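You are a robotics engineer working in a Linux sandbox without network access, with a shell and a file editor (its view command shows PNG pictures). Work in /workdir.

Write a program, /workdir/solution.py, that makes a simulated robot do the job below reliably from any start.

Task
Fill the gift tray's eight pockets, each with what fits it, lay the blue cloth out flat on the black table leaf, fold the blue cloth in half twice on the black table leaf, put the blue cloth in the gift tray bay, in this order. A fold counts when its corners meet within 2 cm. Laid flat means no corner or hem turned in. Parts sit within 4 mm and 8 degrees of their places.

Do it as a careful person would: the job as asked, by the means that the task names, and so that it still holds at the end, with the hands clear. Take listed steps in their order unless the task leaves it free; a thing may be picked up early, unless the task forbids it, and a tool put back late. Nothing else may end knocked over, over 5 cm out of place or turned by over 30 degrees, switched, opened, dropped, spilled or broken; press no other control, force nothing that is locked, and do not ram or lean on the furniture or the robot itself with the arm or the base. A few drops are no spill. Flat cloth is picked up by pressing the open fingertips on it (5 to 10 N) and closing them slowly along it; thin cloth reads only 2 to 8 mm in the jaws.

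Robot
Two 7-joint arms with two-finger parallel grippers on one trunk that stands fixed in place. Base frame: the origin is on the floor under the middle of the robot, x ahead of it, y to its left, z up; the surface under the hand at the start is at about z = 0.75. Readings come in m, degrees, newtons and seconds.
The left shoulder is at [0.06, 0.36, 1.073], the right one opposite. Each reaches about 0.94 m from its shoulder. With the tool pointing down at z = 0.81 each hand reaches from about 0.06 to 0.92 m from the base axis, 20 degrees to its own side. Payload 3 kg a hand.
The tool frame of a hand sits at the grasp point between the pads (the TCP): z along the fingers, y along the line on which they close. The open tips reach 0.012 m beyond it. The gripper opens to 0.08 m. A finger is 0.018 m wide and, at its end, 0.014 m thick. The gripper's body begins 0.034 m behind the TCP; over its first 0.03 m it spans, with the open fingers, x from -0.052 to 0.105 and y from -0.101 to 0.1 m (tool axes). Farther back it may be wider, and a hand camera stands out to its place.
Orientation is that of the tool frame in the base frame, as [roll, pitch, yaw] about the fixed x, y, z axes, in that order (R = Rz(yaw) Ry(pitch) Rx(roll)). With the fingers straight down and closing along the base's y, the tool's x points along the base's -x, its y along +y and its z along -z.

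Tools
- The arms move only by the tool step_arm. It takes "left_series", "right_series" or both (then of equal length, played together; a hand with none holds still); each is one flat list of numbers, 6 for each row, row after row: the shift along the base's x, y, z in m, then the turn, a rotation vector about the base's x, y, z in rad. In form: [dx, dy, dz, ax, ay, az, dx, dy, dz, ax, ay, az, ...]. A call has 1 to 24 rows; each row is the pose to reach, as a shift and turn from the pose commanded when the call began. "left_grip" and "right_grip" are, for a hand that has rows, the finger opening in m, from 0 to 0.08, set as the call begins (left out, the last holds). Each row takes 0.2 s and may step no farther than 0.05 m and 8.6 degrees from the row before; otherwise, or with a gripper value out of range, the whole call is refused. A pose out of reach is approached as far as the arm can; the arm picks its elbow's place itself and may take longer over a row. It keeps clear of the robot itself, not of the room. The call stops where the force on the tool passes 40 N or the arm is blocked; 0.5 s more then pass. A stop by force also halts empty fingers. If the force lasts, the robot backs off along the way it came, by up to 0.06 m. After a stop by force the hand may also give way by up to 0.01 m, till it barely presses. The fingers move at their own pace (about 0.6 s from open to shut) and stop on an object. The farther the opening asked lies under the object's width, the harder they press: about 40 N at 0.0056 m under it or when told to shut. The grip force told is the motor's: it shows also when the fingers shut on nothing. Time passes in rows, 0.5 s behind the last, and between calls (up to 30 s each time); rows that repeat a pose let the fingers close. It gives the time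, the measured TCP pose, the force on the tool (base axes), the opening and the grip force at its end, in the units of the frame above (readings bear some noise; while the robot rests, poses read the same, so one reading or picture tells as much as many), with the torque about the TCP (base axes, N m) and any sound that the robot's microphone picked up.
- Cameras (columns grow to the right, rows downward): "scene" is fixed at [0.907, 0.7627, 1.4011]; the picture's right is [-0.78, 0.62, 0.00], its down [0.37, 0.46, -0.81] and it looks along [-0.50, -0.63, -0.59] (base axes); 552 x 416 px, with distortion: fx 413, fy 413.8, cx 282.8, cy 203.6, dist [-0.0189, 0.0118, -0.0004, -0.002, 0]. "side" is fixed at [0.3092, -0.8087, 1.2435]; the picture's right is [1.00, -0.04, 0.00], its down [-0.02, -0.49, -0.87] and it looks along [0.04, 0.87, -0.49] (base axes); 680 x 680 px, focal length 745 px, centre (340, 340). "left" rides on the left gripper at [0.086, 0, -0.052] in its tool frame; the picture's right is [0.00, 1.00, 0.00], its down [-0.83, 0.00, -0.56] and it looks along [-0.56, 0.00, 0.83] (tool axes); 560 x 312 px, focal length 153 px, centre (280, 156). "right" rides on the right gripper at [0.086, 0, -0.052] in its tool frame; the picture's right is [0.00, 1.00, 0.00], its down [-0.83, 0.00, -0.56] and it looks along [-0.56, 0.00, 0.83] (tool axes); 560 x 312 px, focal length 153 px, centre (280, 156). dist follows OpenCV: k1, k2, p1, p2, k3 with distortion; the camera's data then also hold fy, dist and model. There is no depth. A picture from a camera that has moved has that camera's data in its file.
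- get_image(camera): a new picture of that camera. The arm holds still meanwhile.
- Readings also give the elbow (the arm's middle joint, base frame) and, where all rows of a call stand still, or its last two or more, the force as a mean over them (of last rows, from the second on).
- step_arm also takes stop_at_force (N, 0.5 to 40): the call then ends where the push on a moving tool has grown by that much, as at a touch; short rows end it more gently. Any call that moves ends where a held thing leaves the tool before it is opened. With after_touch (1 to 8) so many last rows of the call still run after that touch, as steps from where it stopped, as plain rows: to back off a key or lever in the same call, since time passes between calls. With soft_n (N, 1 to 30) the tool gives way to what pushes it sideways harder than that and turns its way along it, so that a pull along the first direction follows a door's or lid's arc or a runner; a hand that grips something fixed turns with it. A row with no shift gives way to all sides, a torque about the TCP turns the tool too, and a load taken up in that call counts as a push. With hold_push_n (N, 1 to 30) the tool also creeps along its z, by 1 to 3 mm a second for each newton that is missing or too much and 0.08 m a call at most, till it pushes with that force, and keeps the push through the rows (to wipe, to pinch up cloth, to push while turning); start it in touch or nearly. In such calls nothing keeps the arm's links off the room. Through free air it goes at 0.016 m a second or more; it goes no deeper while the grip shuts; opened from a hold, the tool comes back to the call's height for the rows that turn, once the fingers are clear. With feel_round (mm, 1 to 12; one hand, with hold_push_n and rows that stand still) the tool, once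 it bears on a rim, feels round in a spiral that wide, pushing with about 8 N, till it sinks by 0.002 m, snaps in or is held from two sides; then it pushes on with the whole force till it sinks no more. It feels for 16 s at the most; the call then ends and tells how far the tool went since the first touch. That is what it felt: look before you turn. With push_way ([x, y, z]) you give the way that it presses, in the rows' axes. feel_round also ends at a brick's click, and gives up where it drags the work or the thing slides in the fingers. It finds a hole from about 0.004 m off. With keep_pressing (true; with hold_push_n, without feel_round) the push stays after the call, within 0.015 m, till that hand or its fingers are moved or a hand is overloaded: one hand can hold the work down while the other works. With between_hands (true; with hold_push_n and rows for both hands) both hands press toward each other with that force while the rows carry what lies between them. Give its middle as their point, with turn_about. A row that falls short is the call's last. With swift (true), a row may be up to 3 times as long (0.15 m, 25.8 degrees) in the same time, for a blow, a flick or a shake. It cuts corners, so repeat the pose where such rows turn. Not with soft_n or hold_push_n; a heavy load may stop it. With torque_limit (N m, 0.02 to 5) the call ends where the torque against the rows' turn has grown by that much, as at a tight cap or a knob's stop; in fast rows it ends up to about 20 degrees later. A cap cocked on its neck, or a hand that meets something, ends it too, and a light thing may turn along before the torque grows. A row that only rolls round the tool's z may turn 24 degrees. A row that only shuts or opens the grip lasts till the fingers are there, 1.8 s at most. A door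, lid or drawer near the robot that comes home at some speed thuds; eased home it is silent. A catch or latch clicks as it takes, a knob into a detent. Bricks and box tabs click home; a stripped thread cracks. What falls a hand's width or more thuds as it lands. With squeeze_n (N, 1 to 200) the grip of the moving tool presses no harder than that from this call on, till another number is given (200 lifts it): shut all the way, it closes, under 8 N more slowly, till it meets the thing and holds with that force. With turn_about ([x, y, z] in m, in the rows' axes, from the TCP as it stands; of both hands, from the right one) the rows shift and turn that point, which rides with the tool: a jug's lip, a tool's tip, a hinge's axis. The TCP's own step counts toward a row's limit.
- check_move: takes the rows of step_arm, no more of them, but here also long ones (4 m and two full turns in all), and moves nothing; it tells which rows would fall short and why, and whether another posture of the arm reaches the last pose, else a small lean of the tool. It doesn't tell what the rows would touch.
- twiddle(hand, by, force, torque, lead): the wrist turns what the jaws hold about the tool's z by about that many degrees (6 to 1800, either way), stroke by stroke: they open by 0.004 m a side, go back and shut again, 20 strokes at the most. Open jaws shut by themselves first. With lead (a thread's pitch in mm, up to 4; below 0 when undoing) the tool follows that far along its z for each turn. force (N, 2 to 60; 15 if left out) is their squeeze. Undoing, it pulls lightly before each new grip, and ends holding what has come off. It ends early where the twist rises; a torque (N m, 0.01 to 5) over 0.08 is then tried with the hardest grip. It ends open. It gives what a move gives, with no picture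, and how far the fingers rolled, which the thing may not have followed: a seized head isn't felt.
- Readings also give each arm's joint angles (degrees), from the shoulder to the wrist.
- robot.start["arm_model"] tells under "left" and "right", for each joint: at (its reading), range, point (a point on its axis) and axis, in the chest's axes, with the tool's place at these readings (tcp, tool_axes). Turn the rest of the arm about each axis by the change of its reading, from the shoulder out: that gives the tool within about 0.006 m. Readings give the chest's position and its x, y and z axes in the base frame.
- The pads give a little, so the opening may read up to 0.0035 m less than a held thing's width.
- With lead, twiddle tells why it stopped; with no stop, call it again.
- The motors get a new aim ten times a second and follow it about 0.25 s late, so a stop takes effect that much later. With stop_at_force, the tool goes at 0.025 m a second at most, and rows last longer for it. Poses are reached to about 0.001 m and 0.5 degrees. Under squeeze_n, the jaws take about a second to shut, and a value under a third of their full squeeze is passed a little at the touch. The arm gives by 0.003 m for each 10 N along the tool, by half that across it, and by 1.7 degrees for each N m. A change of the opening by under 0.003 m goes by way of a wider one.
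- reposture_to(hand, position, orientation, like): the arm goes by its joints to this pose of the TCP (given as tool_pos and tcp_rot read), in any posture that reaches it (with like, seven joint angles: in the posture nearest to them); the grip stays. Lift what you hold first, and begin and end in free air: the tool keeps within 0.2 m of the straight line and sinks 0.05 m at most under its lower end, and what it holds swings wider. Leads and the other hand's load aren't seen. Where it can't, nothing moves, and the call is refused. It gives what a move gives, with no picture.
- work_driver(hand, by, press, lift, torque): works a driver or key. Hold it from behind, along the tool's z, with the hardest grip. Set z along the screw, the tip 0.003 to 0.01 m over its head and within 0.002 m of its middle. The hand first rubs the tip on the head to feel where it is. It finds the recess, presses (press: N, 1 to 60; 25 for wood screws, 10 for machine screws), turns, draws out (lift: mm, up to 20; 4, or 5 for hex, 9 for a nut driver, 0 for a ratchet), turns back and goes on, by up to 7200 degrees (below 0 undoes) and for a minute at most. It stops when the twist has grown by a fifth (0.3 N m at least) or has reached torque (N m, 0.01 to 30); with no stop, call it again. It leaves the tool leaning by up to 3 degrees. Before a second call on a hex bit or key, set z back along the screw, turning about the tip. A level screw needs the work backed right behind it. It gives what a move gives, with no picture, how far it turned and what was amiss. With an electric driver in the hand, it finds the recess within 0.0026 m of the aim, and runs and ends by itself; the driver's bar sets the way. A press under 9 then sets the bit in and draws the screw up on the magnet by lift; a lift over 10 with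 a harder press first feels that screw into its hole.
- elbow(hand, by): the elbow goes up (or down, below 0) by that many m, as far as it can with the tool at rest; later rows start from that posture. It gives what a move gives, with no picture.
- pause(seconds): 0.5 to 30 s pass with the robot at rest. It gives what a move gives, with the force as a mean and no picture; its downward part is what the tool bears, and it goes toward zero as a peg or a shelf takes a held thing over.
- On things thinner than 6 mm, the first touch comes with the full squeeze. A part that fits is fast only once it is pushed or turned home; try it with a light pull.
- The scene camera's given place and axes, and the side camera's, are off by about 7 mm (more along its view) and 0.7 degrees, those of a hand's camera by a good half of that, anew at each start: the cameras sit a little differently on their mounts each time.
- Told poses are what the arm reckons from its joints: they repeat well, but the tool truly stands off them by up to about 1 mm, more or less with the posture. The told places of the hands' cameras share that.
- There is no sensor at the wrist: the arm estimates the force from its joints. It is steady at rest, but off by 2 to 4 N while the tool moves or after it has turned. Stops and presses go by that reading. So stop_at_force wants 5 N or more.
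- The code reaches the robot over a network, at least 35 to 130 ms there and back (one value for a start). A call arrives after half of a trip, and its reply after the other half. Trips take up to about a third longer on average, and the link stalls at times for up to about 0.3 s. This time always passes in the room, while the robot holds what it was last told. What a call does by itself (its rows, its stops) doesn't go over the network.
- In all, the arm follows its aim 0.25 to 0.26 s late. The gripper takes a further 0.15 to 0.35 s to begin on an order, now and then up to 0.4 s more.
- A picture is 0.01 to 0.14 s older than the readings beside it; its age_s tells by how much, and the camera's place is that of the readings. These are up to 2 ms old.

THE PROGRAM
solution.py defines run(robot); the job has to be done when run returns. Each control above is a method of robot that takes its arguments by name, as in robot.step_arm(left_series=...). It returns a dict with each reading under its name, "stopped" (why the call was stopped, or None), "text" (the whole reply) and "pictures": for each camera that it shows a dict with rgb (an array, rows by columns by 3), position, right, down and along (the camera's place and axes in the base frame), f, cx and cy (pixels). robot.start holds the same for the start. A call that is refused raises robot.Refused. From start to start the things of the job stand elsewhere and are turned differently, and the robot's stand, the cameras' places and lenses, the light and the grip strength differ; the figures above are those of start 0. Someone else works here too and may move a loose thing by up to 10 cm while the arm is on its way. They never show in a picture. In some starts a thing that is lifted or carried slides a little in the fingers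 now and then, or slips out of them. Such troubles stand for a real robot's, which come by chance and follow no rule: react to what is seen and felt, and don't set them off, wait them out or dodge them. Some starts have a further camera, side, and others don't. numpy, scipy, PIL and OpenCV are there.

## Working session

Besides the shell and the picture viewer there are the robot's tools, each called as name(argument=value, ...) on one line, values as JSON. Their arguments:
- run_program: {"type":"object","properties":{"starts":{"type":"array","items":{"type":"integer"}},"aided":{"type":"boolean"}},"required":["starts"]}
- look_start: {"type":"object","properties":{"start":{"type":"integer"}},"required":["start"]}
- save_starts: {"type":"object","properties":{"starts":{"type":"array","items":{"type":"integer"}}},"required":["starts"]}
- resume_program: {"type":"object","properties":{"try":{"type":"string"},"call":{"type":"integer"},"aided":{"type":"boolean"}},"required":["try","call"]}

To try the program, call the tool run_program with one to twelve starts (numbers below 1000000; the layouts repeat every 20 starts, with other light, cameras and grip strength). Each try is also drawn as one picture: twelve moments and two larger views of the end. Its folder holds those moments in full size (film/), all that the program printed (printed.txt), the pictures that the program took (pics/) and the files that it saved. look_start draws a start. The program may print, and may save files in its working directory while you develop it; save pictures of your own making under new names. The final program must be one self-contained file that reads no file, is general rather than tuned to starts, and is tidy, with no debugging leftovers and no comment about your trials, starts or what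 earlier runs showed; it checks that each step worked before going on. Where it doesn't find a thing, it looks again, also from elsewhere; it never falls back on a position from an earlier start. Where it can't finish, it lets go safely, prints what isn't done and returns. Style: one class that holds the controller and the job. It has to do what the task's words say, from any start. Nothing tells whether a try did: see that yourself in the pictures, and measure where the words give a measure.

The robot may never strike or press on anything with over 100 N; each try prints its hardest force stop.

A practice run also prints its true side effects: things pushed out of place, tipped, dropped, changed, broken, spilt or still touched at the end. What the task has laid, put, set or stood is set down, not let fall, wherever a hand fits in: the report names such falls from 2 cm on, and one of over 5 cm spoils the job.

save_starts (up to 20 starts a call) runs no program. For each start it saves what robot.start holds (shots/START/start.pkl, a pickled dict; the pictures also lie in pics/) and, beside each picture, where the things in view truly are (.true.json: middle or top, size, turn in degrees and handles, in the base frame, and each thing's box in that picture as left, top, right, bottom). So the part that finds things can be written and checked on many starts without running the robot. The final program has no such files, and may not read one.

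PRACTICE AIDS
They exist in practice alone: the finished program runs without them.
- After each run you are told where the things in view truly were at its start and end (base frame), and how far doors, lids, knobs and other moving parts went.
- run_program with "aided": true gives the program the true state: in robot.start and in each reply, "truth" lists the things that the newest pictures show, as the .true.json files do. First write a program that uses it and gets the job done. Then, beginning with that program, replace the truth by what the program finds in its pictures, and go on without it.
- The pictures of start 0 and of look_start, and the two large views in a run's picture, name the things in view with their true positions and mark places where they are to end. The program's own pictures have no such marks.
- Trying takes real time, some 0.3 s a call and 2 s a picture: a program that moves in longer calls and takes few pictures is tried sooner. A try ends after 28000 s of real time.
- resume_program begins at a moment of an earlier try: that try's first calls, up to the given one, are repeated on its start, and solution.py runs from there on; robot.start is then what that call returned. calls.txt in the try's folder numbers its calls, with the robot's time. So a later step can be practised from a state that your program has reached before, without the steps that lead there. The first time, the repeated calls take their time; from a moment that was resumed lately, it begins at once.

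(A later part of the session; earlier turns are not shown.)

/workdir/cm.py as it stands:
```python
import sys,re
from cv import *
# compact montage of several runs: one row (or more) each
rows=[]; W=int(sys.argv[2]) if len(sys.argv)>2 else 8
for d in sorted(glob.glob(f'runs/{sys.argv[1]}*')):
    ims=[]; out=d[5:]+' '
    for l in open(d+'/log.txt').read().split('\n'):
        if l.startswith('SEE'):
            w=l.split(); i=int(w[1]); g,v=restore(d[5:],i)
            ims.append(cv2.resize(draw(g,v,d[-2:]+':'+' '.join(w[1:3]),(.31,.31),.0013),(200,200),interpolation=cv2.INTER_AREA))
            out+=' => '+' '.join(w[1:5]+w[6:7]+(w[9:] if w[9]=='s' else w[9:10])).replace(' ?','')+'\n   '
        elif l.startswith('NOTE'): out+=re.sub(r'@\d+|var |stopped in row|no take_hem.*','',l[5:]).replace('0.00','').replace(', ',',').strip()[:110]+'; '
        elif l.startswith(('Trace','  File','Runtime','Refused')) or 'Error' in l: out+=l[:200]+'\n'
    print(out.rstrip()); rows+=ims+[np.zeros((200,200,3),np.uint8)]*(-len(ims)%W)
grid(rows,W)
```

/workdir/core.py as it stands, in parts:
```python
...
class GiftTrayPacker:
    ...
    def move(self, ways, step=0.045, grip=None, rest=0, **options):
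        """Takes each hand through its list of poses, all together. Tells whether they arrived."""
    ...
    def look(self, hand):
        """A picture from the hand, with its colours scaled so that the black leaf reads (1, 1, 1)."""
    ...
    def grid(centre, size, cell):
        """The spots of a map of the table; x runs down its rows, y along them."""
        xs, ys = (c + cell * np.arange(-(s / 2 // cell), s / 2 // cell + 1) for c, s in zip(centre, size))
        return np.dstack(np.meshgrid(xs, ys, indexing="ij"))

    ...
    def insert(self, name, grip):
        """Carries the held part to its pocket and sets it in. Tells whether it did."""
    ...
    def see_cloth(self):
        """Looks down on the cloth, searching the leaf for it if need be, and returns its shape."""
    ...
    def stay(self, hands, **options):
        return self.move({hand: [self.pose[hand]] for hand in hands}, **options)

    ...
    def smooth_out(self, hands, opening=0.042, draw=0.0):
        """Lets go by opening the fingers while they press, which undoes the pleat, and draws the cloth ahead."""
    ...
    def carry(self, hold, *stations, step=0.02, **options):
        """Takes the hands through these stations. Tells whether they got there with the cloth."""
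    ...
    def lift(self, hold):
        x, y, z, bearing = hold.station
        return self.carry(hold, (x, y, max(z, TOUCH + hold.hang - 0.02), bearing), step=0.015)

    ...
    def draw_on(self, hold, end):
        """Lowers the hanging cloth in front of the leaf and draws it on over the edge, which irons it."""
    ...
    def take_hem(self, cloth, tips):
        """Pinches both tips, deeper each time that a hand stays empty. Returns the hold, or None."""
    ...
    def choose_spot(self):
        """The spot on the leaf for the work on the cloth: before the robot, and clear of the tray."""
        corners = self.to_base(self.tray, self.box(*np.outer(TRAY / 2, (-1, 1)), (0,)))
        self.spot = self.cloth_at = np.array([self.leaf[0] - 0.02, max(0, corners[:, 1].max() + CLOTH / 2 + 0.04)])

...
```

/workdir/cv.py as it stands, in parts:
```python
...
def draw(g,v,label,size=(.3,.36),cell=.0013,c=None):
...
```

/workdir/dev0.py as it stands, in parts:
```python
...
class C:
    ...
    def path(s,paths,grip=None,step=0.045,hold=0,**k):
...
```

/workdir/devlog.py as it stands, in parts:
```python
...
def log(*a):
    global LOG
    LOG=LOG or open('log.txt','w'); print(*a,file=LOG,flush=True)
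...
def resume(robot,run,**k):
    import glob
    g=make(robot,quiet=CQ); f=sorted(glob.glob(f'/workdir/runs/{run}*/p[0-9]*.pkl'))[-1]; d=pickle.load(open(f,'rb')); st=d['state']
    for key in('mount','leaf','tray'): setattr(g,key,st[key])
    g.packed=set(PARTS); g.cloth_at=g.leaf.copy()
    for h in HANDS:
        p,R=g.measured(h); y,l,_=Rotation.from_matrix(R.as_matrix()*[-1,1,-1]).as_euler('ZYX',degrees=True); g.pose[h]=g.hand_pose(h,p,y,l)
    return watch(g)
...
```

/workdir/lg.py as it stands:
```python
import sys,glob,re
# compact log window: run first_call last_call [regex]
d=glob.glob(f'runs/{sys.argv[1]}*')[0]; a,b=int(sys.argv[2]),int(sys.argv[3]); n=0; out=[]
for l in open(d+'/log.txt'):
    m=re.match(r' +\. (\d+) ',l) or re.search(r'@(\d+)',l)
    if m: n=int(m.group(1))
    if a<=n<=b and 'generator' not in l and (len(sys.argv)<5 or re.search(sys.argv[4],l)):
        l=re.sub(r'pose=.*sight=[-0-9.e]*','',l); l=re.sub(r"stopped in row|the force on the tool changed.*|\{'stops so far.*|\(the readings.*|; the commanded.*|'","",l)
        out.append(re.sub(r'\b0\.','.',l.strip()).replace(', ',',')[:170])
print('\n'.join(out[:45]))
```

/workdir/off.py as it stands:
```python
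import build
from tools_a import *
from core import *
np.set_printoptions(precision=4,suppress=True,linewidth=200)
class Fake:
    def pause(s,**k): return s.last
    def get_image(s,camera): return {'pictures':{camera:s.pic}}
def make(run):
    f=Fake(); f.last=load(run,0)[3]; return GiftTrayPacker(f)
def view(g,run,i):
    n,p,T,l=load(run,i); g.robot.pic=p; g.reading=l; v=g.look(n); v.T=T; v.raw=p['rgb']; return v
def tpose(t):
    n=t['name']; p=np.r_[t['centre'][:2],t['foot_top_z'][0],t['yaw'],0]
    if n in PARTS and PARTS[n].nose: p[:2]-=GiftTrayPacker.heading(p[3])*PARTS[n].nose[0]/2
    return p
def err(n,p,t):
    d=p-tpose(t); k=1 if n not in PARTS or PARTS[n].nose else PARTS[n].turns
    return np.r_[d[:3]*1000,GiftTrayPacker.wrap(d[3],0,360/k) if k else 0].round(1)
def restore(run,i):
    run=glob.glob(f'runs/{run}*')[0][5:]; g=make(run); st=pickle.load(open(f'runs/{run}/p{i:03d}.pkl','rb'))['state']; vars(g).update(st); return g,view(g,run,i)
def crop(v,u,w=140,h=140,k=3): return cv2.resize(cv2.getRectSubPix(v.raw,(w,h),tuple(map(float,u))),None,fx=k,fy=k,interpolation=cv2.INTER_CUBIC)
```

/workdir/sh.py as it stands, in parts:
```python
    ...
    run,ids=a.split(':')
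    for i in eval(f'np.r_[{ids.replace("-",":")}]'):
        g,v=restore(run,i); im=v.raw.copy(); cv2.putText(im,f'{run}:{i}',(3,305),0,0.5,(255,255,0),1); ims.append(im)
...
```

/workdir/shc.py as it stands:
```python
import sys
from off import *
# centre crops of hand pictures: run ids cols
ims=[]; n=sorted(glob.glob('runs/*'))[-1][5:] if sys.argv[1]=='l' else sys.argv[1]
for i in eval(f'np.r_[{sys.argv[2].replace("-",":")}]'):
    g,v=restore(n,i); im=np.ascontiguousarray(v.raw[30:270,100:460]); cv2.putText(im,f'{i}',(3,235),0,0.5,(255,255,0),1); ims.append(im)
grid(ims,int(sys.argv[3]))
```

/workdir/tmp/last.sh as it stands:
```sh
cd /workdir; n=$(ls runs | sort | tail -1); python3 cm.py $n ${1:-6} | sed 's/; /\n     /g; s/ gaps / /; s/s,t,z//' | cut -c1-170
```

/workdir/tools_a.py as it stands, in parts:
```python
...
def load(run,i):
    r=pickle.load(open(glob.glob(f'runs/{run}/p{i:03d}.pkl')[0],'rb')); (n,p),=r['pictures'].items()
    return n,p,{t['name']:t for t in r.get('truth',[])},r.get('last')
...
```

View /workdir/tmp/b.png

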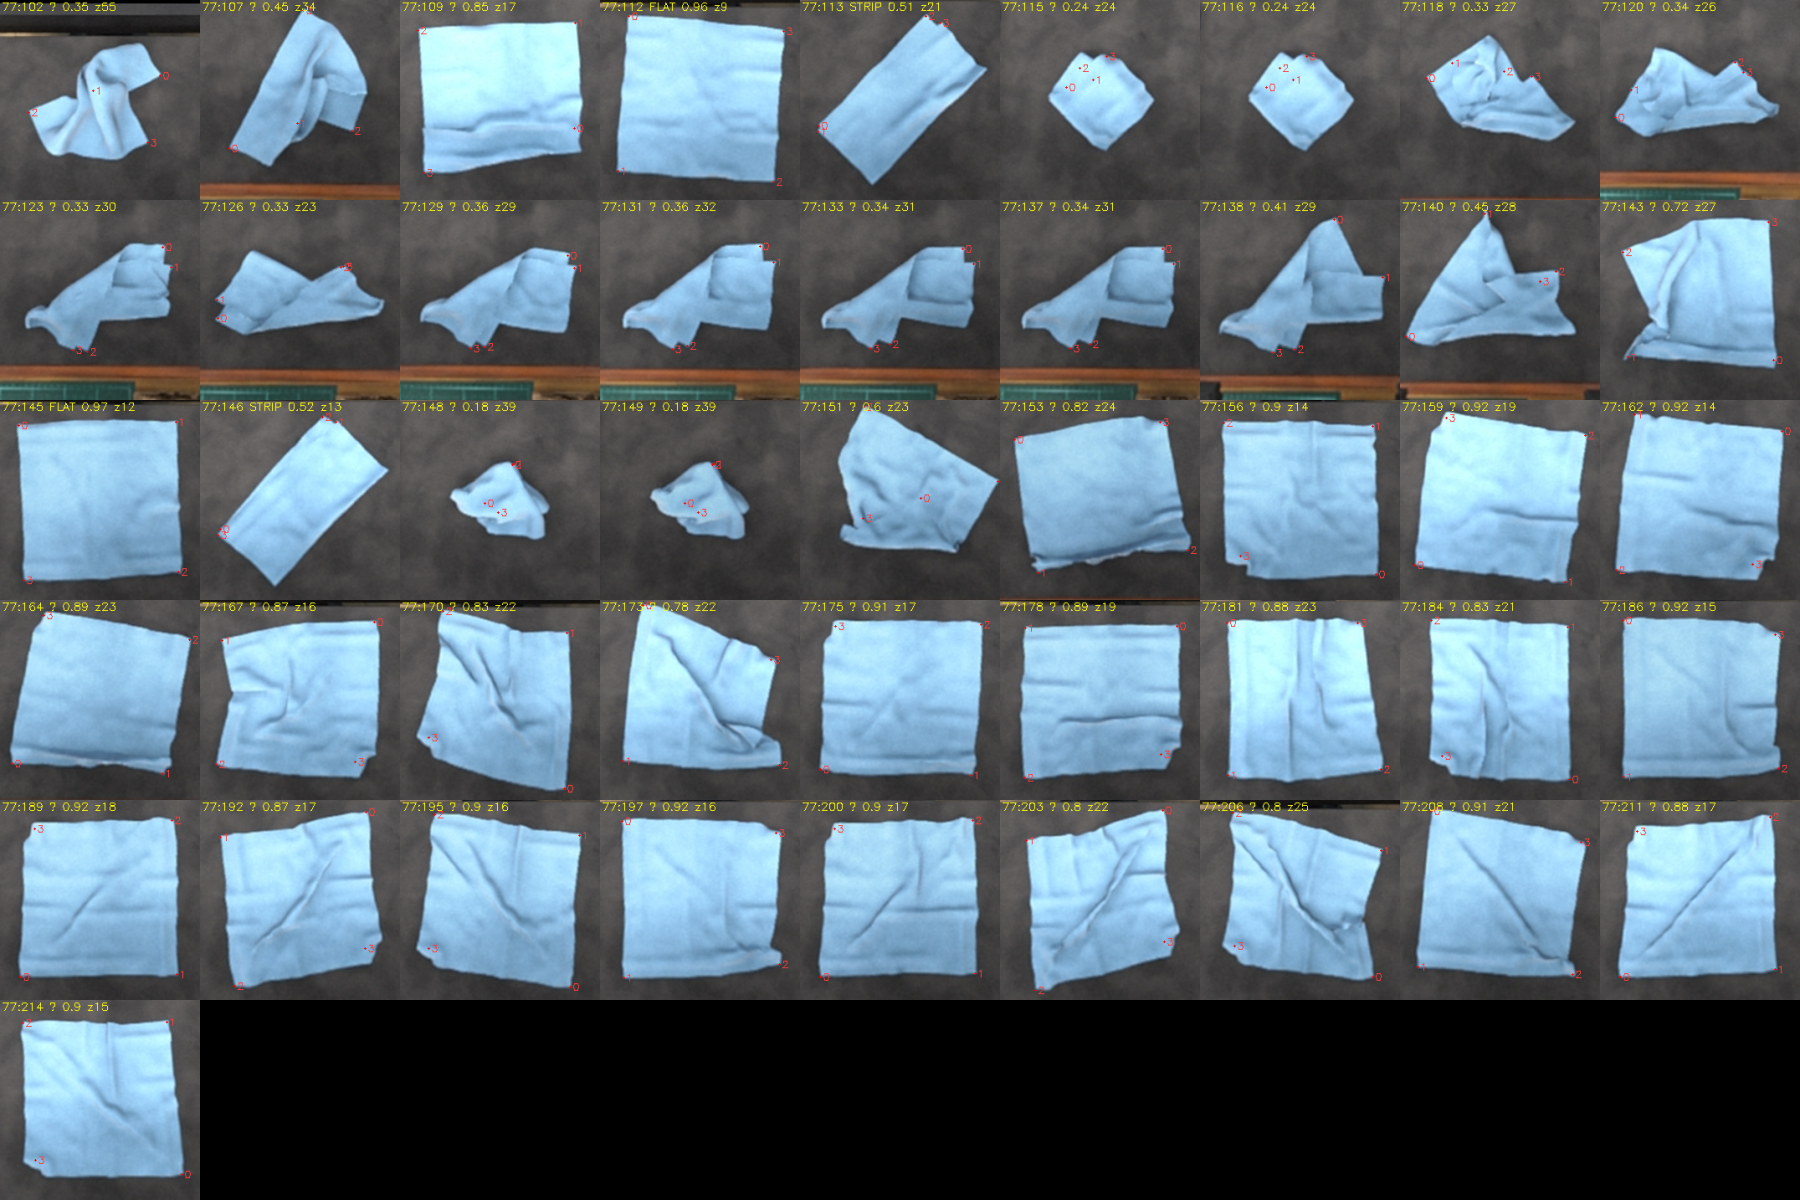

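View /workdir/tmp/a.png

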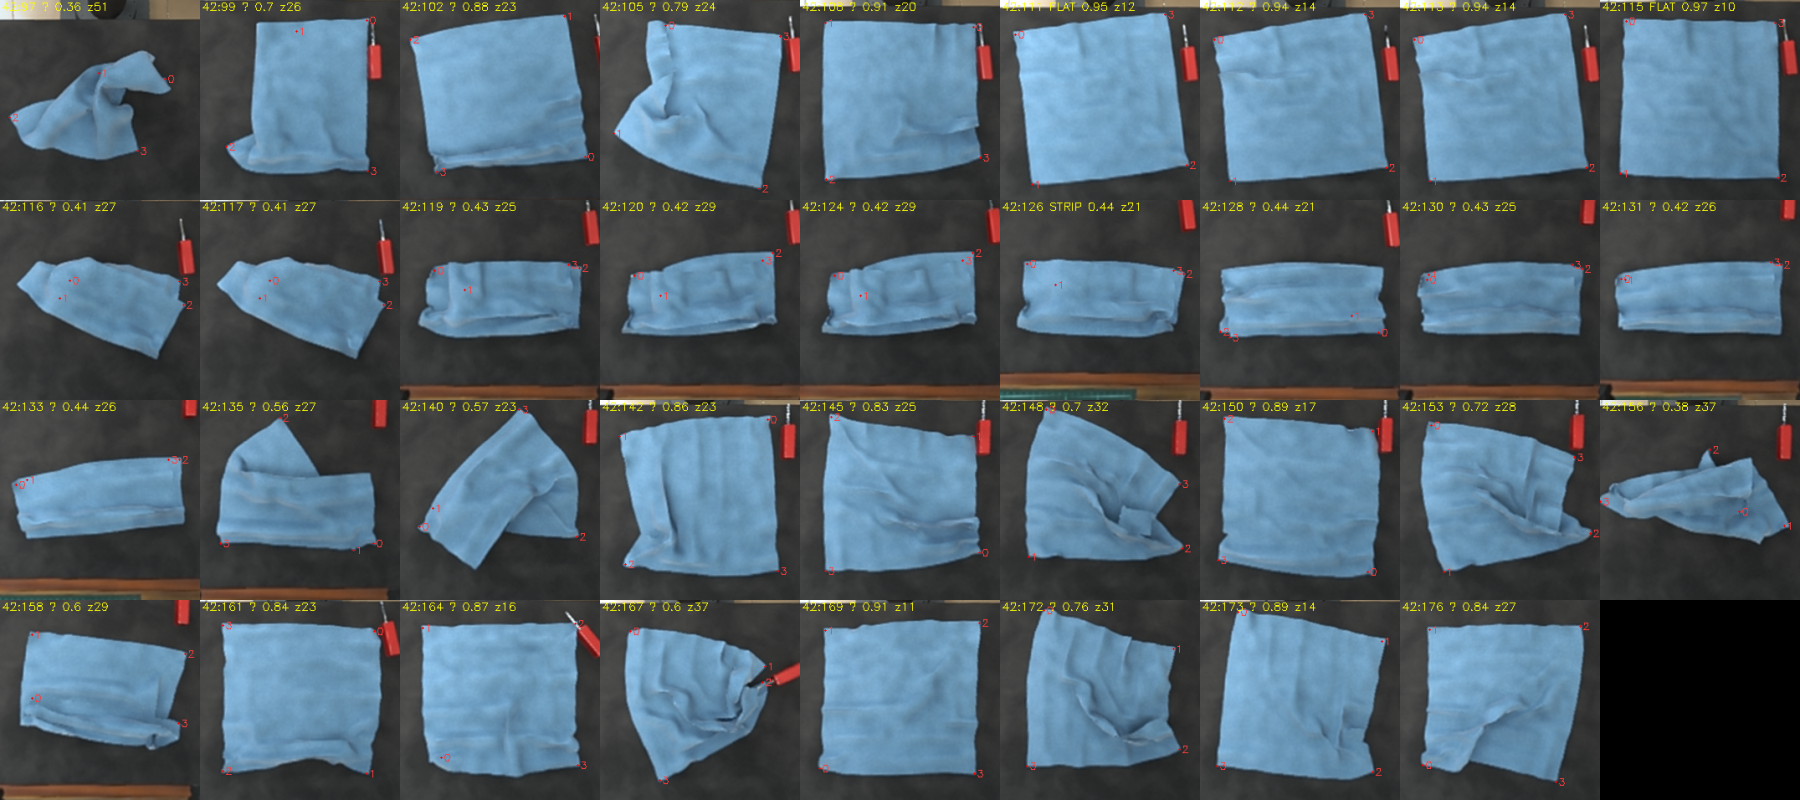

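```bash
cd /workdir; python3 lg.py 047_start42 513 524 | cut -c1-260 | head -20; echo; python3 lg.py 047_start42 537 550 | cut -c1-290 | head -24; echo; python3 lg.py 047_start77 520 532 | cut -c1-330 | head -20; echo; python3 lg.py 047_start77 912 920 | cut -c1-330 | head -14
```

```text
. 513 870.0 l [.476,.1027,.8121] F[-1.1,-.2,-1.1] g0.036 r [.5015,-.1011,.8134] F[-.8,.8,.1] g0.036 {left_grip: .036,right_grip: .036}
. 514 872.4 l [.4761,.1025,.7688] F[1.3,-.8,1.9] g0.036 r [.5014,-.1006,.7697] F[3.8,.2,3.4] g0.036 {stop_at_force: 10}
. 515 873.7 l [.4764,.1033,.765] F[1.6,.1,3.3] g0.036 r [.5017,-.1003,.7653] F[.0,1.0,.4] g0.036 {hold_push_n: 7}
press ({left:[.4754,.1024,.764,-82.5718,.0],right:[.5019,-.1009,.764,97.4282,.0]},.036,7) -> True @515
. 516 876.9 l [.4761,.1031,.7636] F[.5,.0,5.9] g0.0003 r [.5019,-.1001,.7636] F[-.1,-1.9,7.8] g0.0 {hold_push_n: 7,squeeze_n: 7.5,left_grip: .0,right_grip: .0}
. 517 877.9 l [.4761,.1032,.7638] F[-.6,.1,2.6] g0.0003 r [.5018,-.1001,.7637] F[.7,-1.4,3.6] g0.0 {hold_push_n: 4,squeeze_n: 30,left_grip: .0,right_grip: .0}
. 518 879.0 l [.4761,.1032,.7637] F[.3,-.1,4.6] g0.0003 r [.5019,-.1001,.7636] F[-.3,-1.4,4.6] g0.0 {hold_push_n: 5}
. 519 880.6 l [.4761,.1029,.7636] F[.8,1.4,6.2] g0.036 r [.5024,-.0997,.7637] F[1.3,-.6,6.2] g0.0359 {hold_push_n: 5,left_grip: .036,right_grip: .036}
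. 520 882.1 l [.4755,.1031,.8479] F[.9,.2,1.2] g0.0364 r [.5017,-.1007,.8483] F[1.9,-.7,1.4] g0.036
smooth_out ({left:[.4754,.1024,.764,-82.5718,.0],right:[.5019,-.1009,.764,97.4282,.0]},.036) -> True @520
. 521 882.9 l [.4756,.1028,.8484] F[.5,-.8,2.5] g0.0364 r [.5017,-.1007,.848] F[1.6,.3,1.2] g0.036
pinch ({left:[.4754,.1024,.764,-82.5718,.0],right:[.5019,-.1009,.764,97.4282,.0]},.036,.0007) -> False @521
NOTE no pinch @521 [.0364,.036]
take_crease ({hands=(left,right),span=.205,lean=0,hang=.11,low=.012,station=[.4886,.0007,.764,97.4282]},.036,.0007) -> False @521
fold_once (cloth) -> False @521
NOTE put_back
put_back () -> None @521
. 522 886.3 l [.3793,.5804,1.0286] F[1.9,-3.6,3.2] g0.0364
. 523 891.3 r [.5557,.0007,.9903] F[.9,2.5,.4] g0.0801 {right_grip: .08}
see_cloth () -> cloth @524

. 537 916.2 l [.4991,.1046,.8121] F[.7,1.8,1.5] g0.0364 r [.4956,-.0998,.8136] F[-.8,-3.1,.3] g0.036 {left_grip: .036,right_grip: .036}
. 538 918.5 l [.4995,.1049,.7684] F[.3,-.5,1.6] g0.0364 r [.4953,-.0997,.7698] F[-.2,.9,-1.8] g0.036 {stop_at_force: 10}
. 539 920.0 l [.4996,.1046,.7635] F[-.2,.6,8.1] g0.0364 r [.4952,-.0993,.7637] F[-1.6,.9,8.7] g0.0362 {hold_push_n: 7}
press ({left:[.4994,.1048,.764,-91.3136,.0],right:[.4947,-.1001,.764,88.6864,.0]},.036,7) -> True @539
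. 540 924.2 l [.4993,.1039,.7636] F[.2,-.8,6.0] g0.0022 r [.4954,-.099,.7637] F[-.4,2.6,7.1] g0.002 {hold_push_n: 7,squeeze_n: 7.5,left_grip: .0,right_grip: .0}
. 541 925.7 l [.4992,.104,.7636] F[.0,-.9,5.6] g0.0019 r [.4955,-.0992,.7637] F[.3,2.4,4.4] g0.0019 {hold_push_n: 4,squeeze_n: 30,left_grip: .0,right_grip: .0}
pinch ({left:[.4994,.1048,.764,-91.3136,.0],right:[.4947,-.1001,.764,88.6864,.0]},.036,.0007) -> True @541
take_crease ({hands=(left,right),span=.205,lean=0,hang=.11,low=.012,station=[.4971,.0024,.764,88.6864]},.036,.0007) -> True @541
. 542 927.6 l [.4992,.1061,.8525] F[.1,-2.2,-.1] g0.0019 r [.4941,-.1011,.8526] F[.2,1.5,-2.0] g0.0019
carry ({hands=(left,right),span=.205,lean=0,hang=.11,low=.012,station=[.4971,.0024,.854,88.6864]},(.4971,.002374,.854,88.69)) -> True @542
. 543 930.6 l [.3764,.0438,.899] F[1.1,-2.5,-.2] g0.0019 r [.4927,-.1266,.9037] F[.9,1.7,-1.5] g0.0019
carry ({hands=(left,right),span=.205,lean=0,hang=.11,low=.012,station=[.4179,-.0531,.914,135.0]},[.4179,-.0531,.914,135.0]) -> False @543
NOTE no carry @543 [.0019,.0019]
swing_down ({hands=(left,right),span=.205,lean=0,hang=.11,low=.012,station=[.4179,-.0531,.914,135.0]},[.531,.06],135) -> False @543
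fold_once (cloth) -> False @543
NOTE put_back
. 544 932.8 l [.3764,.0437,1.1204] F[1.5,-2.8,-.9] g0.0019 r [.4923,-.1261,1.1202] F[2.0,1.0,-1.1] g0.0019
. 545 934.0 l [.4385,.044,1.1202] F[.0,-2.4,.0] g0.0019 r [.5537,-.1258,1.1202] F[-1.0,1.6,-1.3] g0.0019
. 546 935.2 l [.4381,.044,1.1203] F[-.5,-2.4,.3] g0.0398 {left_grip: .04}
. 547 939.1 l [.38,.5802,1.0303] F[-.1,-4.5,.9] g0.0398
. 548 944.5 r [.4953,.1159,.9655] F[.2,3.3,-.8] g0.0019
. 549 947.7 r [.4961,-.1095,.7702] F[1.5,2.5,1.3] g0.0019
. 550 948.4 r [.4961,-.1094,.7704] F[-.5,.1,.5] g0.0019 {stop_at_force: 10}

. 520 902.2 l [.3807,.0644,.7655] F[-5.0,2.9,21.4] g0.0034 r [.3093,-.0067,.7641] F[.5,1.4,7.1] g0.0032 {hold_push_n: 7,squeeze_n: 7.5,left_grip: .0,right_grip: .0}
. 521 903.2 l [.3804,.0648,.766] F[.2,-2.1,3.6] g0.0027 r [.3091,-.0069,.7641] F[1.7,.3,5.7] g0.0027 {hold_push_n: 4,squeeze_n: 30,left_grip: .0,right_grip: .0}
pinch ({left:[.3809,.0658,.764,-134.4263,-16.0],right:[.3095,-.0071,.764,45.5737,.0]},.066,.0022) -> True @521
take_crease ({hands=(left,right),span=.102,lean=-16,hang=.1,low=.005,station=[.3452,.0293,.764,45.5737]},.066,.0022) -> True @521
. 522 905.2 l [.3807,.0658,.8433] F[-2.8,-3.2,-.9] g0.0027 r [.3086,-.0077,.8426] F[.1,2.1,1.5] g0.0027
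carry ({hands=(left,right),span=.102,lean=-16,hang=.1,low=.005,station=[.3452,.0293,.844,45.5737]},(.3452,.02934,.844,45.57)) -> True @522
. 523 910.1 l [.192,.0514,.8932] F[-.6,.1,-1.3] g0.0027 r [.1915,-.0511,.8923] F[-.4,1.6,-1.1] g0.0027
carry ({hands=(left,right),span=.102,lean=-16,hang=.1,low=.005,station=[.192,.0,.894,90.0]},(.192,0,.894,90)) -> True @523
. 524 911.2 l [.1919,.0505,.8675] F[-.7,-.4,-1.7] g0.0027 r [.1926,-.052,.8668] F[.2,.1,.2] g0.0027  STOP  3 (left hand): the arm was blocked (arm near the robots body)
carry ({hands=(left,right),span=.102,lean=-16,hang=.1,low=.005,station=[.382,.0,.769,90.0]},(.192,0,.834,90),(.212,0,.834,90),(.257,0,.784,90),(.332,0,.784,90),(.382,0,.7
NOTE no carry @524 [.0027,.0027]  3 (left hand): the arm was blocked (arm near the robots body); t
draw_on ({hands=(left,right),span=.102,lean=-16,hang=.1,low=.005,station=[.382,.0,.769,90.0]},[.382,.0]) -> False @524
fold_again (cloth) -> False @524
NOTE put_back
. 525 913.6 l [.1913,.052,1.1201] F[-1.3,-.5,-2.1] g0.0027 r [.1926,-.0521,1.121] F[.9,.2,-1.1] g0.0027
. 526 915.5 l [.3508,.0515,1.1194] F[-2.6,.1,-1.5] g0.0027 r [.3522,-.0518,1.1204] F[.7,.7,-.4] g0.0027
. 527 916.7 l [.3512,.0516,1.1205] F[-1.8,.1,-2.0] g0.0397 {left_grip: .04}
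. 528 920.7 l [.3792,.5808,1.0298] F[-1.0,.5,-4.3] g0.0397
. 529 922.2 l [.3796,.5805,1.0301] F[-1.3,1.8,-4.6] g0.0397 {hand: left,by: .3}
. 530 927.7 r [.3518,.0624,.9163] F[-.1,.9,1.3] g0.0027

. 912 1823.9 l [.1916,.0515,.8459] F[-2.0,-1.6,-.7] g0.0029 r [.1925,-.0509,.8329] F[-.3,2.5,-.9] g0.0025
carry ({hands=(left,right),span=.102,lean=-16,hang=.1,low=.005,station=[.382,.0,.769,90.0]},(.192,0,.834,90),(.212,0,.834,90),(.257,0,.784,90),(.332,0,.784,90),(.382,0,.7
NOTE no carry @912 [.0029,.0025]
draw_on ({hands=(left,right),span=.102,lean=-16,hang=.1,low=.005,station=[.382,.0,.769,90.0]},[.382,.0]) -> False @912
fold_again (cloth) -> False @912
NOTE put_back
. 913 1826.7 l [.1909,.0517,1.1198] F[-1.1,-.3,-.9] g0.0029 r [.1918,-.0515,1.1201] F[-.1,.5,-1.2] g0.0025
. 914 1828.5 l [.3517,.051,1.1196] F[-2.5,.7,.2] g0.0029 r [.3527,-.0509,1.1203] F[1.0,1.8,.5] g0.0025
. 915 1829.7 l [.3512,.0517,1.1195] F[-1.4,-1.0,.1] g0.0399 {left_grip: .04}
. 916 1833.6 l [.3791,.5804,1.0294] F[-1.6,1.1,-3.4] g0.0399
. 917 1835.1 l [.3796,.5801,1.0296] F[-.7,-.1,-2.4] g0.0399 {hand: left,by: .3}
. 918 1840.5 r [.3516,.0613,.9156] F[-.9,2.4,.4] g0.0023
. 919 1843.1 r [.3517,-.1102,.7706] F[-.2,2.3,1.1] g0.0023
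. 920 1843.9 r [.3519,-.1102,.7707] F[.2,-.9,-.3] g0.0023 {stop_at_force: 10}
```

```bash
cd /workdir; cat cv.py; cat > zm.py <<'E'
import sys
from cv import *
ims=[]
for a in sys.argv[2:]:
    run,ids=a.split(':')
    if run=='l': run=sorted(glob.glob('runs/*'))[-1][5:]
    for i in eval(f'np.r_[{ids.replace("-",":")}]'):
        g,v=restore(run,i); ims.append(cv2.resize(draw(g,v,f'{run[-2:]}:{i}',(.31,.31),.0009),(340,340),interpolation=cv2.INTER_AREA))
grid(ims,int(sys.argv[1]))
E
python3 zm.py 4 047_start77:109,153,164 047_start42:102,161,150 047_start61:134,140
```

```text
from off import *
def draw(g,v,label,size=(.3,.36),cell=.0013,c=None):
    t=v.T['blue cloth']; sp=g.grid(t['centre'][:2],size,cell)
    px=g.project(v,np.dstack([sp,np.full(sp.shape[:2],.752)])).astype(np.float32); im=cv2.remap(v.raw,px,None,cv2.INTER_CUBIC)
    P=lambda p: tuple(((np.array(p[:2])-sp[0,0])/cell).round().astype(int)[::-1].tolist())
    for k,q in enumerate(t['own_corners']): q=P(q); cv2.circle(im,q,1,(255,0,0),-1); cv2.putText(im,str(k),(q[0]+3,q[1]+4),0,.4,(255,60,60),1)
    if c:
        for tip in c.tips: cv2.circle(im,P(tip.place),4,(0,255,0),1)
    cv2.putText(im,f"{label} {t['lies_open']} z{(t['top_z']-.75)*1000:.0f}",(2,12),0,.45,(255,255,0),1); return im
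```

View /workdir/tmp/a.png

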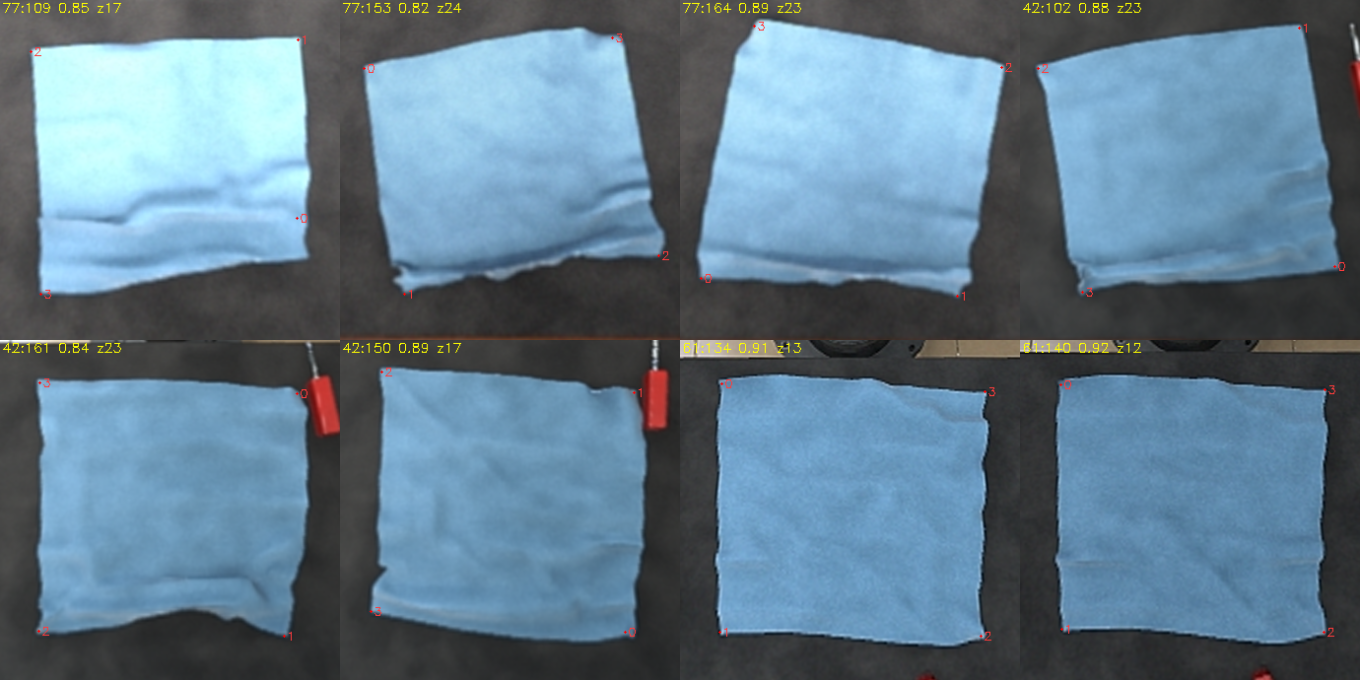

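```bash
cd /workdir; cat >> exp2.py <<'E'
def far_tips(g,c):
    q=c.Q[np.argsort(c.Q[:,0])[2:]]; q=q[np.argsort(-q[:,1])]
    return [min(c.tips,key=lambda t:np.linalg.norm(t.place-p)) for p in q]
def drape2(g,c,tips,back=.012,pressback=0,draw=.02,op=.042,low=SKIM,pics=True):
    hold=g.take_hem(c,tips); assert hold and g.lift(hold) and g.carry(hold, np.r_[g.spot, hold.station[2] + 0.04, 90])
    hold.span=CLOTH; g.carry(hold, hold.station, step=0.004, stop_at_force=6); hold.span = g.pose["left"][1] - g.pose["right"][1] - 0.008
    end,g.cloth_at=g.spot+[.085,0],g.spot; hold.low=low
    g.draw_on(hold,end)
    if pics: g.look('right')
    g.carry(hold,np.r_[end-[back,0],TOUCH+.002,90],step=.006)
    if pressback:
        g.stay(HANDS,rest=2,hold_push_n=5); g.move({h:[g.pose[h]-[pressback,0,0,0,0]] for h in HANDS},step=.006,hold_push_n=5)
    if pics: g.look('right')
    g.smooth_out(HANDS,op,draw); log('NOTE drape',back,pressback,draw,op,low)
    return g.see_cloth()
E
cat > solution.py <<'E'
import sys; sys.path.insert(0,'/workdir')
from exp2 import *
def run(robot):
    try:
        g=resume(robot,'047_start79'); g.choose_spot(); c=g.see_cloth()
        for k in (dict(),dict(back=.04,low=.035,draw=.05),dict(),dict(back=.02,pressback=.025,low=.035,draw=.055)):
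            c=drape2(g,c,far_tips(g,c),**k)
    except Exception: log(traceback.format_exc()); print('EXC')
E
grep -h 'SEE' runs/047_start79/log.txt | cut -c1-100
```

```text
SEE 77 ? @274 0.39 0.39 [156,231] 0.67 z46 [104,132,208,94] -:3.8 2:0.0 -:4.4 3:0.2 0:0.0 -:2.5
SEE 79 ? @303 0.86 0.85 [226,248] 0.95 z21 [240,214,238,212] 1:0.3 2:3.6 3:2.3 0:0.0
SEE 82 FLAT @322 0.97 0.96 [247,249] 0.97 z8 [241,239,239,244] 3:0.5 0:0.0 1:0.2 2:1.4
SEE 83 FLAT @334 0.96 0.96 [246,250] 0.97 z10 [239,239,242,242] 3:1.1 0:0.0 1:0.1 2:2.3
SEE 84 STRIP @347 0.5 0.5 [127,253] 0.97 z13 s [-56,-52,-55,-60] t [-125,119,123,-120] z [1,1,1,1]
SEE 85 SQUARE @363 0.25 0.26 [131,131] 0.94 z23 s [-7,0,1,6] t [3,4,1,-8] z [1,2,2,1] MAX 17
```

resume_program(try="047_start79", call=322, aided=true)

```text
start 79: the program ran to its end; ended at 743 s after 101 calls; force stops 0; side effects: none; picture: runs/053_start79/film.png
truly, at the start (base frame, m): gift tray middle [0.58, -0.331, 0.758], turned 87.0 degrees; cleaner bottle middle [0.672, 0.016, 0.763], turned -86.0 degrees; mini driver middle [0.463, 0.165, 0.758], turned -165.0 degrees; lens brush middle [0.599, 0.19, 0.759], turned 42.0 degrees; gel pot middle [0.464, 0.07, 0.761], turned -25.0 degrees; pad pot middle [0.678, 0.185, 0.76], turned 44.0 degrees; screw vial middle [0.734, 0.078, 0.763], turned 171.0 degrees; hook box middle [0.607, 0.063, 0.759], turned -133.0 degrees; wax cube middle [0.573, 0.333, 0.761], turned 33.0 degrees; blue cloth middle [0.56, -0.078, 0.764], its own corners [[0.536, 0.016, 0.751], [0.543, -0.088, 0.75], [0.607, -0.204, 0.751], [0.629, 0.003, 0.751]], 39% lying open; black table leaf top [0.568, -0.05, 0.75], turned -90.0 degrees; gift tray bay top [0.521, -0.328, 0.753],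 turned 87.0 degrees; left temple arm middle [0.8, -0.209, 0.779], turned to -0.0 degrees (shut 85.0, open 0.0); corner tab middle [0.804, 0.162, 0.805], turned to 0.0 degrees (shut 0.0, open 90.0); corner tab middle [0.803, 0.16, 0.803], turned to 0.0 degrees (shut 0.0, open 90.0); box near end wall middle [0.796, 0.116, 0.806], turned to 3.0 degrees (shut 0.0, open 90.0)
truly, at the end (base frame, m): gift tray middle [0.578, -0.333, 0.758], turned 87.0 degrees; cleaner bottle middle [0.65, -0.373, 0.767], turned 87.0 degrees; mini driver middle [0.612, -0.377, 0.762], turned 87.0 degrees; lens brush middle [0.617, -0.283, 0.763], turned 87.0 degrees; gel pot middle [0.658, -0.275, 0.765], turned 137.0 degrees; pad pot middle [0.693, -0.313, 0.764], turned 23.0 degrees; screw vial middle [0.701, -0.27, 0.767], turned 150.0 degrees; hook box middle [0.69, -0.402, 0.763], turned -93.0 degrees; wax cube middle [0.692, -0.357, 0.765], turned -3.0 degrees; blue cloth middle [0.582, -0.006, 0.754], its own corners [[0.646, -0.125, 0.759], [0.65, 0.109, 0.752], [0.479, 0.116, 0.751], [0.486, -0.129, 0.751]], 67% lying open; black table leaf top [0.568, -0.05, 0.75], turned -90.0 degrees; gift tray bay top [0.519, -0.33, 0.753], turned 87.0 degrees; corner tab middle [0.791, 0.069, 0.807], turned to 5.0 degrees (shut 0.0, open 90.0); corner tab middle [0.791, 0.067, 0.804], turned to 0.0 degrees (shut 0.0, open 90.0); box near end wall middle [0.796, 0.116, 0.806], turned to 3.0 degrees (shut 0.0, open 90.0); box near end wall middle [0.795, 0.114, 0.803], turned to 0.0 degrees (shut 0.0, open 90.0)
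truly, parts that move: left temple arm turns from 85 (shut) to 0 (open) degrees: -0 at the start, -0 to -0 on the way, -0 at the end; corner tab turns from 0 (shut) to 90 (open) degrees: 0 at the start, 0 to 5 on the way, 5 at the end; corner tab turns from 0 (shut) to 90 (open) degrees: 0 at the start, 0 to 0 on the way, 0 at the end; box near end wall turns from 0 (shut) to 90 (open) degrees: 3 at the start, 0 to 90 on the way, 0 at the end; lid ear turns from 0 (shut) to 90 (open) degrees: 90 at the start, 90 to 90 on the way, 90 at the end; lid ear turns from 0 (shut) to 90 (open) degrees: 0 at the start, 0 to 0 on the way, 0 at the end; lid ear turns from 0 (shut) to 90 (open) degrees: 0 at the start, 0 to 0 on the way, 0 at the end; corner tab turns from 0 (shut) to 90 (open) degrees: 0 at the start, 0 to 0 on the way, 0 at the end
```

```bash
cd /workdir; sh tmp/last.sh 5; cp tmp/a.png tmp/b.png; ls runs/053_start79/p*.pkl | wc -l; grep -n '^SEE\|^see' runs/053_start79/log.txt | cut -c1-30
```

```text
053_start79  => 0 FLAT @4 0.97 [247,247] [241,239,239,244]
   held 0.191 [48,2]
     drape 0.012 0 0.02 0.042 0.02
      => 3 FLAT @26 0.96 [246,250] [241,236,244,235]
   held 0.19 [2,2]
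     drape 0.04 0 0.05 0.042 0.035
      => 6 @48 0.75 [187,256] [240,186,242,170]
   held 0.191 [32,24]
     drape 0.012 0 0.02 0.042 0.02
      => 9 @70 0.81 [229,253] [227,197,244,224]
   held 0.182 [88,2]
     drape 0.02 0.025 0.055 0.042 0.035
      => 13 @101 0.67 [181,250] [234,171,245,160]
14
5:see_cloth () -> cloth @4
6:SEE 0 FLAT @4 0.97 0.96 [247
42:see_cloth () -> cloth @26
43:SEE 3 FLAT @26 0.96 0.95 [2
79:see_cloth () -> cloth @48
80:SEE 6 ? @48 0.75 0.74 [187,
116:see_cloth () -> cloth @70
117:SEE 9 ? @70 0.81 0.81 [229
126:see 10 ? @77 0.88 0.88 [23
167:see_cloth () -> cloth @101
168:SEE 13 ? @101 0.67 0.68 [1
```

View /workdir/tmp/b.png

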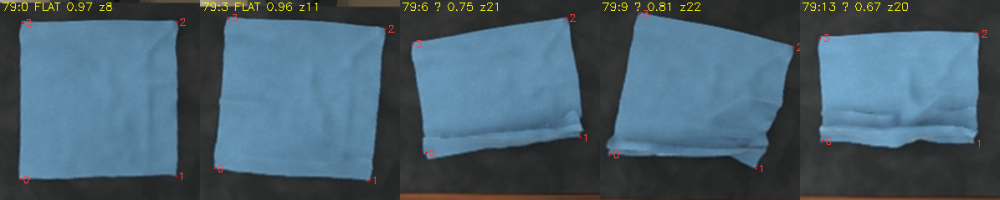

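```bash
cd /workdir; python3 shc.py l 1,2,4,5,11,12 4; python3 lg.py 053_start79 39 47 | grep '^\.' | cut -c1-200;  python3 - <<'E'
import pickle
for i in (1,2,3,4,5,6,11,12,13):
    d=pickle.load(open(f'/workdir/runs/053_start79/p{i:03d}.pkl','rb'))
    for t in d['truth']:
        if 'cloth' in t['name']: print(i,t['own_corners'],d['last']['right_tool_pos'])
E
```

```text
. 40 612.7 l [.5887,.0952,.766] F[-2.6,-2.9,1.3] g0.002 r [.5897,-.0953,.766] F[1.4,.6,1.0] g0.002
. 42 613.9 l [.5888,.0953,.7651] F[-.7,-1.8,1.8] g0.002 r [.5893,-.0947,.7642] F[1.3,.2,4.1] g0.002 {hold_push_n: 5}
. 43 615.3 l [.5886,.095,.7643] F[-.5,-3.2,2.3] g0.042 r [.5894,-.0941,.7641] F[-.2,1.8,4.1] g0.0416 {hold_push_n: 5,left_grip: .042,right_grip: .042}
. 44 617.7 l [.6388,.0952,.7641] F[-2.4,-3.5,3.9] g0.0424 r [.639,-.0949,.7641] F[-.4,-.3,5.1] g0.0416 {hold_push_n: 5}
. 45 619.3 l [.6386,.0956,.8483] F[-1.2,-1.6,-.9] g0.042 r [.639,-.0957,.848] F[-.1,-.7,-.9] g0.042
. 46 623.1 l [.3791,.5801,1.0288] F[-2.5,-2.5,.8] g0.042
. 47 627.5 r [.6071,-.0005,.9903] F[-3.8,3.4,.8] g0.08 {right_grip: .08}
1 [[0.637, -0.12, 0.759], [0.642, 0.118, 0.764], [0.439, 0.139, 0.751], [0.423, -0.103, 0.751]] [0.6293, -0.0956, 0.7831]
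2 [[0.631, -0.119, 0.751], [0.632, 0.119, 0.753], [0.437, 0.14, 0.751], [0.423, -0.103, 0.751]] [0.6172, -0.0952, 0.7659]
3 [[0.652, -0.121, 0.751], [0.67, 0.119, 0.754], [0.435, 0.143, 0.751], [0.418, -0.1, 0.751]] [0.6066, 0.0003, 0.9923]
4 [[0.639, -0.12, 0.776], [0.64, 0.119, 0.779], [0.442, 0.132, 0.751], [0.429, -0.111, 0.751]] [0.6286, -0.0948, 0.7984]
5 [[0.604, -0.12, 0.752], [0.601, 0.119, 0.757], [0.441, 0.133, 0.751], [0.43, -0.11, 0.751]] [0.5897, -0.0953, 0.766]
6 [[0.669, -0.117, 0.759], [0.645, 0.122, 0.752], [0.46, 0.101, 0.751], [0.5, -0.138, 0.751]] [0.6071, -0.0005, 0.9903]
11 [[0.641, -0.124, 0.782], [0.63, 0.111, 0.774], [0.44, 0.117, 0.751], [0.442, -0.127, 0.751]] [0.6291, -0.1015, 0.7986]
12 [[0.597, -0.121, 0.76], [0.59, 0.111, 0.75], [0.439, 0.117, 0.751], [0.441, -0.127, 0.751]] [0.5852, -0.1019, 0.7643]
13 [[0.646, -0.125, 0.759], [0.65, 0.109, 0.752], [0.479, 0.116, 0.751], [0.486, -0.129, 0.751]] [0.6075, 0.0003, 0.992]
```

View /workdir/tmp/a.png

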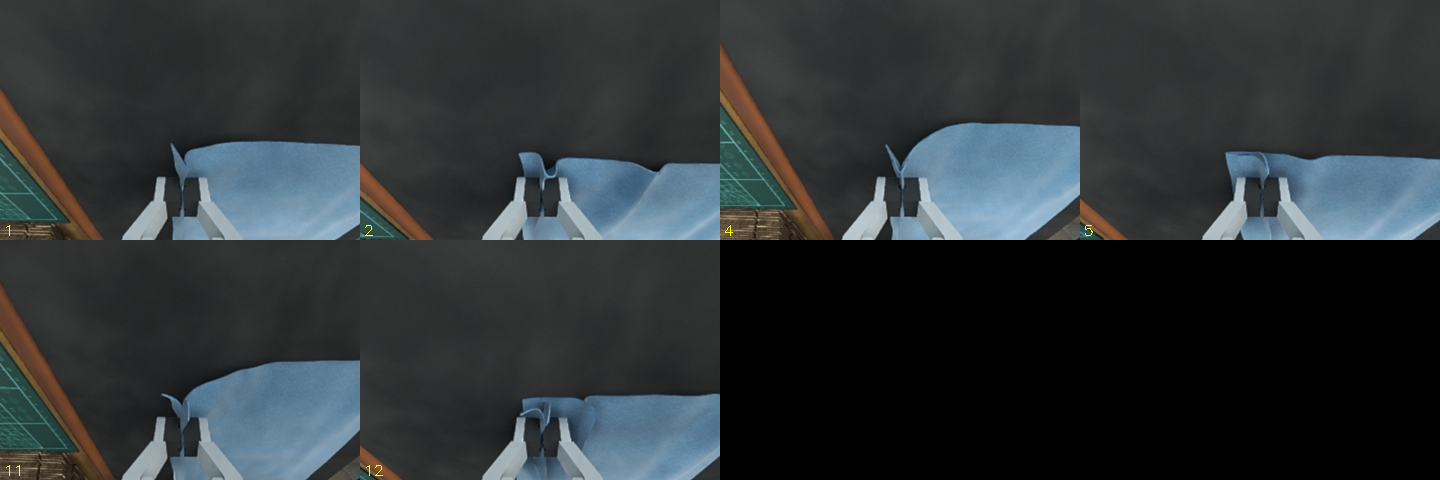

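```bash
cd /workdir; cat > solution.py <<'E'
import sys; sys.path.insert(0,'/workdir')
from exp2 import *
def run(robot):
    try:
        g=resume(robot,'047_start79'); g.choose_spot(); c=g.see_cloth()
        for ins,k in ((.039,dict(back=0)),(.039,dict(back=0,pressback=.02,draw=.04)),(.051,dict(back=0,pressback=.02,draw=.04)),(.051,dict(back=0)),(.051,dict()),(.039,dict(back=0,pressback=.02,draw=.04))):
            core.CORNER_INSET=ins; c=drape2(g,c,far_tips(g,c),**k)
    except Exception: log(traceback.format_exc()); print('EXC')
E
```

```text
(no output)
```

resume_program(try="047_start79", call=322, aided=true)

```text
start 79: the program ran to its end; ended at 847 s after 155 calls; force stops 0; side effects: none; picture: runs/054_start79/film.png
truly, at the start (base frame, m): gift tray middle [0.58, -0.331, 0.758], turned 87.0 degrees; cleaner bottle middle [0.672, 0.016, 0.763], turned -86.0 degrees; mini driver middle [0.463, 0.165, 0.758], turned -165.0 degrees; lens brush middle [0.599, 0.19, 0.759], turned 42.0 degrees; gel pot middle [0.464, 0.07, 0.761], turned -25.0 degrees; pad pot middle [0.678, 0.185, 0.76], turned 44.0 degrees; screw vial middle [0.734, 0.078, 0.763], turned 171.0 degrees; hook box middle [0.607, 0.063, 0.759], turned -133.0 degrees; wax cube middle [0.573, 0.333, 0.761], turned 33.0 degrees; blue cloth middle [0.56, -0.078, 0.764], its own corners [[0.536, 0.016, 0.751], [0.543, -0.088, 0.75], [0.607, -0.204, 0.751], [0.629, 0.003, 0.751]], 39% lying open; black table leaf top [0.568, -0.05, 0.75], turned -90.0 degrees; gift tray bay top [0.521, -0.328, 0.753], turned 87.0 degrees; left temple arm middle [0.8, -0.209, 0.779], turned to -0.0 degrees (shut 85.0, open 0.0); corner tab middle [0.804, 0.162, 0.805], turned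 to 0.0 degrees (shut 0.0, open 90.0); corner tab middle [0.803, 0.16, 0.803], turned to 0.0 degrees (shut 0.0, open 90.0); box near end wall middle [0.796, 0.116, 0.806], turned to 3.0 degrees (shut 0.0, open 90.0)
truly, at the end (base frame, m): gift tray middle [0.578, -0.333, 0.758], turned 87.0 degrees; cleaner bottle middle [0.65, -0.373, 0.767], turned 87.0 degrees; mini driver middle [0.612, -0.377, 0.762], turned 87.0 degrees; lens brush middle [0.617, -0.283, 0.763], turned 87.0 degrees; gel pot middle [0.658, -0.275, 0.765], turned 137.0 degrees; pad pot middle [0.693, -0.313, 0.764], turned 23.0 degrees; screw vial middle [0.701, -0.27, 0.767], turned 150.0 degrees; hook box middle [0.69, -0.402, 0.763], turned -93.0 degrees; wax cube middle [0.692, -0.357, 0.765], turned -3.0 degrees; blue cloth middle [0.6, -0.005, 0.754], its own corners [[0.628, -0.136, 0.751], [0.548, 0.095, 0.751], [0.511, 0.115, 0.751], [0.523, -0.125, 0.751]], 59% lying open; black table leaf top [0.568, -0.05, 0.75], turned -90.0 degrees; gift tray bay top [0.519, -0.33, 0.753], turned 87.0 degrees; corner tab middle [0.791, 0.069, 0.807], turned to 5.0 degrees (shut 0.0, open 90.0); corner tab middle [0.791, 0.067, 0.804], turned to 0.0 degrees (shut 0.0, open 90.0); box near end wall middle [0.796, 0.116, 0.806], turned to 3.0 degrees (shut 0.0, open 90.0); box near end wall middle [0.795, 0.114, 0.803], turned to 0.0 degrees (shut 0.0, open 90.0)
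truly, parts that move: left temple arm turns from 85 (shut) to 0 (open) degrees: -0 at the start, -0 to -0 on the way, -0 at the end; corner tab turns from 0 (shut) to 90 (open) degrees: 0 at the start, 0 to 5 on the way, 5 at the end; corner tab turns from 0 (shut) to 90 (open) degrees: 0 at the start, 0 to 0 on the way, 0 at the end; box near end wall turns from 0 (shut) to 90 (open) degrees: 3 at the start, 0 to 3 on the way, 0 at the end; box near end wall turns from 0 (shut) to 90 (open) degrees: 3 at the start, 3 to 3 on the way, 3 at the end; box near end wall turns from 0 (shut) to 90 (open) degrees: 0 at the start, 0 to 0 on the way, 0 at the end
```

```bash
cd /workdir; sh tmp/last.sh 7
```

```text
054_start79  => 0 FLAT @4 0.97 [247,247] [241,239,239,244]
   held 0.19 [2,2]
     drape 0 0 0.02 0.042 0.02
      => 3 FLAT @26 0.98 [249,249] [241,243,242,240]
   held 0.187 [24,24]
     drape 0 0.02 0.04 0.042 0.02
      => 6 @50 0.91 [241,251] [226,237,240,239]
   held 0.171 [2,2]
     drape 0 0.02 0.04 0.042 0.02
      => 10 @83 0.79 [207,252] [214,161,243,171]
   held 0.178 [2,24]
     drape 0 0 0.02 0.042 0.02
      => 13 @107 0.71 [184,255] [235,104,242,177]
   held 0.175 [32,16]
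     drape 0.012 0 0.02 0.042 0.02
      => 16 @131 0.63 [167,253] [233,99,243,74]
   held 0.188 [88,36]
     drape 0 0.02 0.04 0.042 0.02
      => 19 @155 0.59 [159,262] [244,42,240,106]
```

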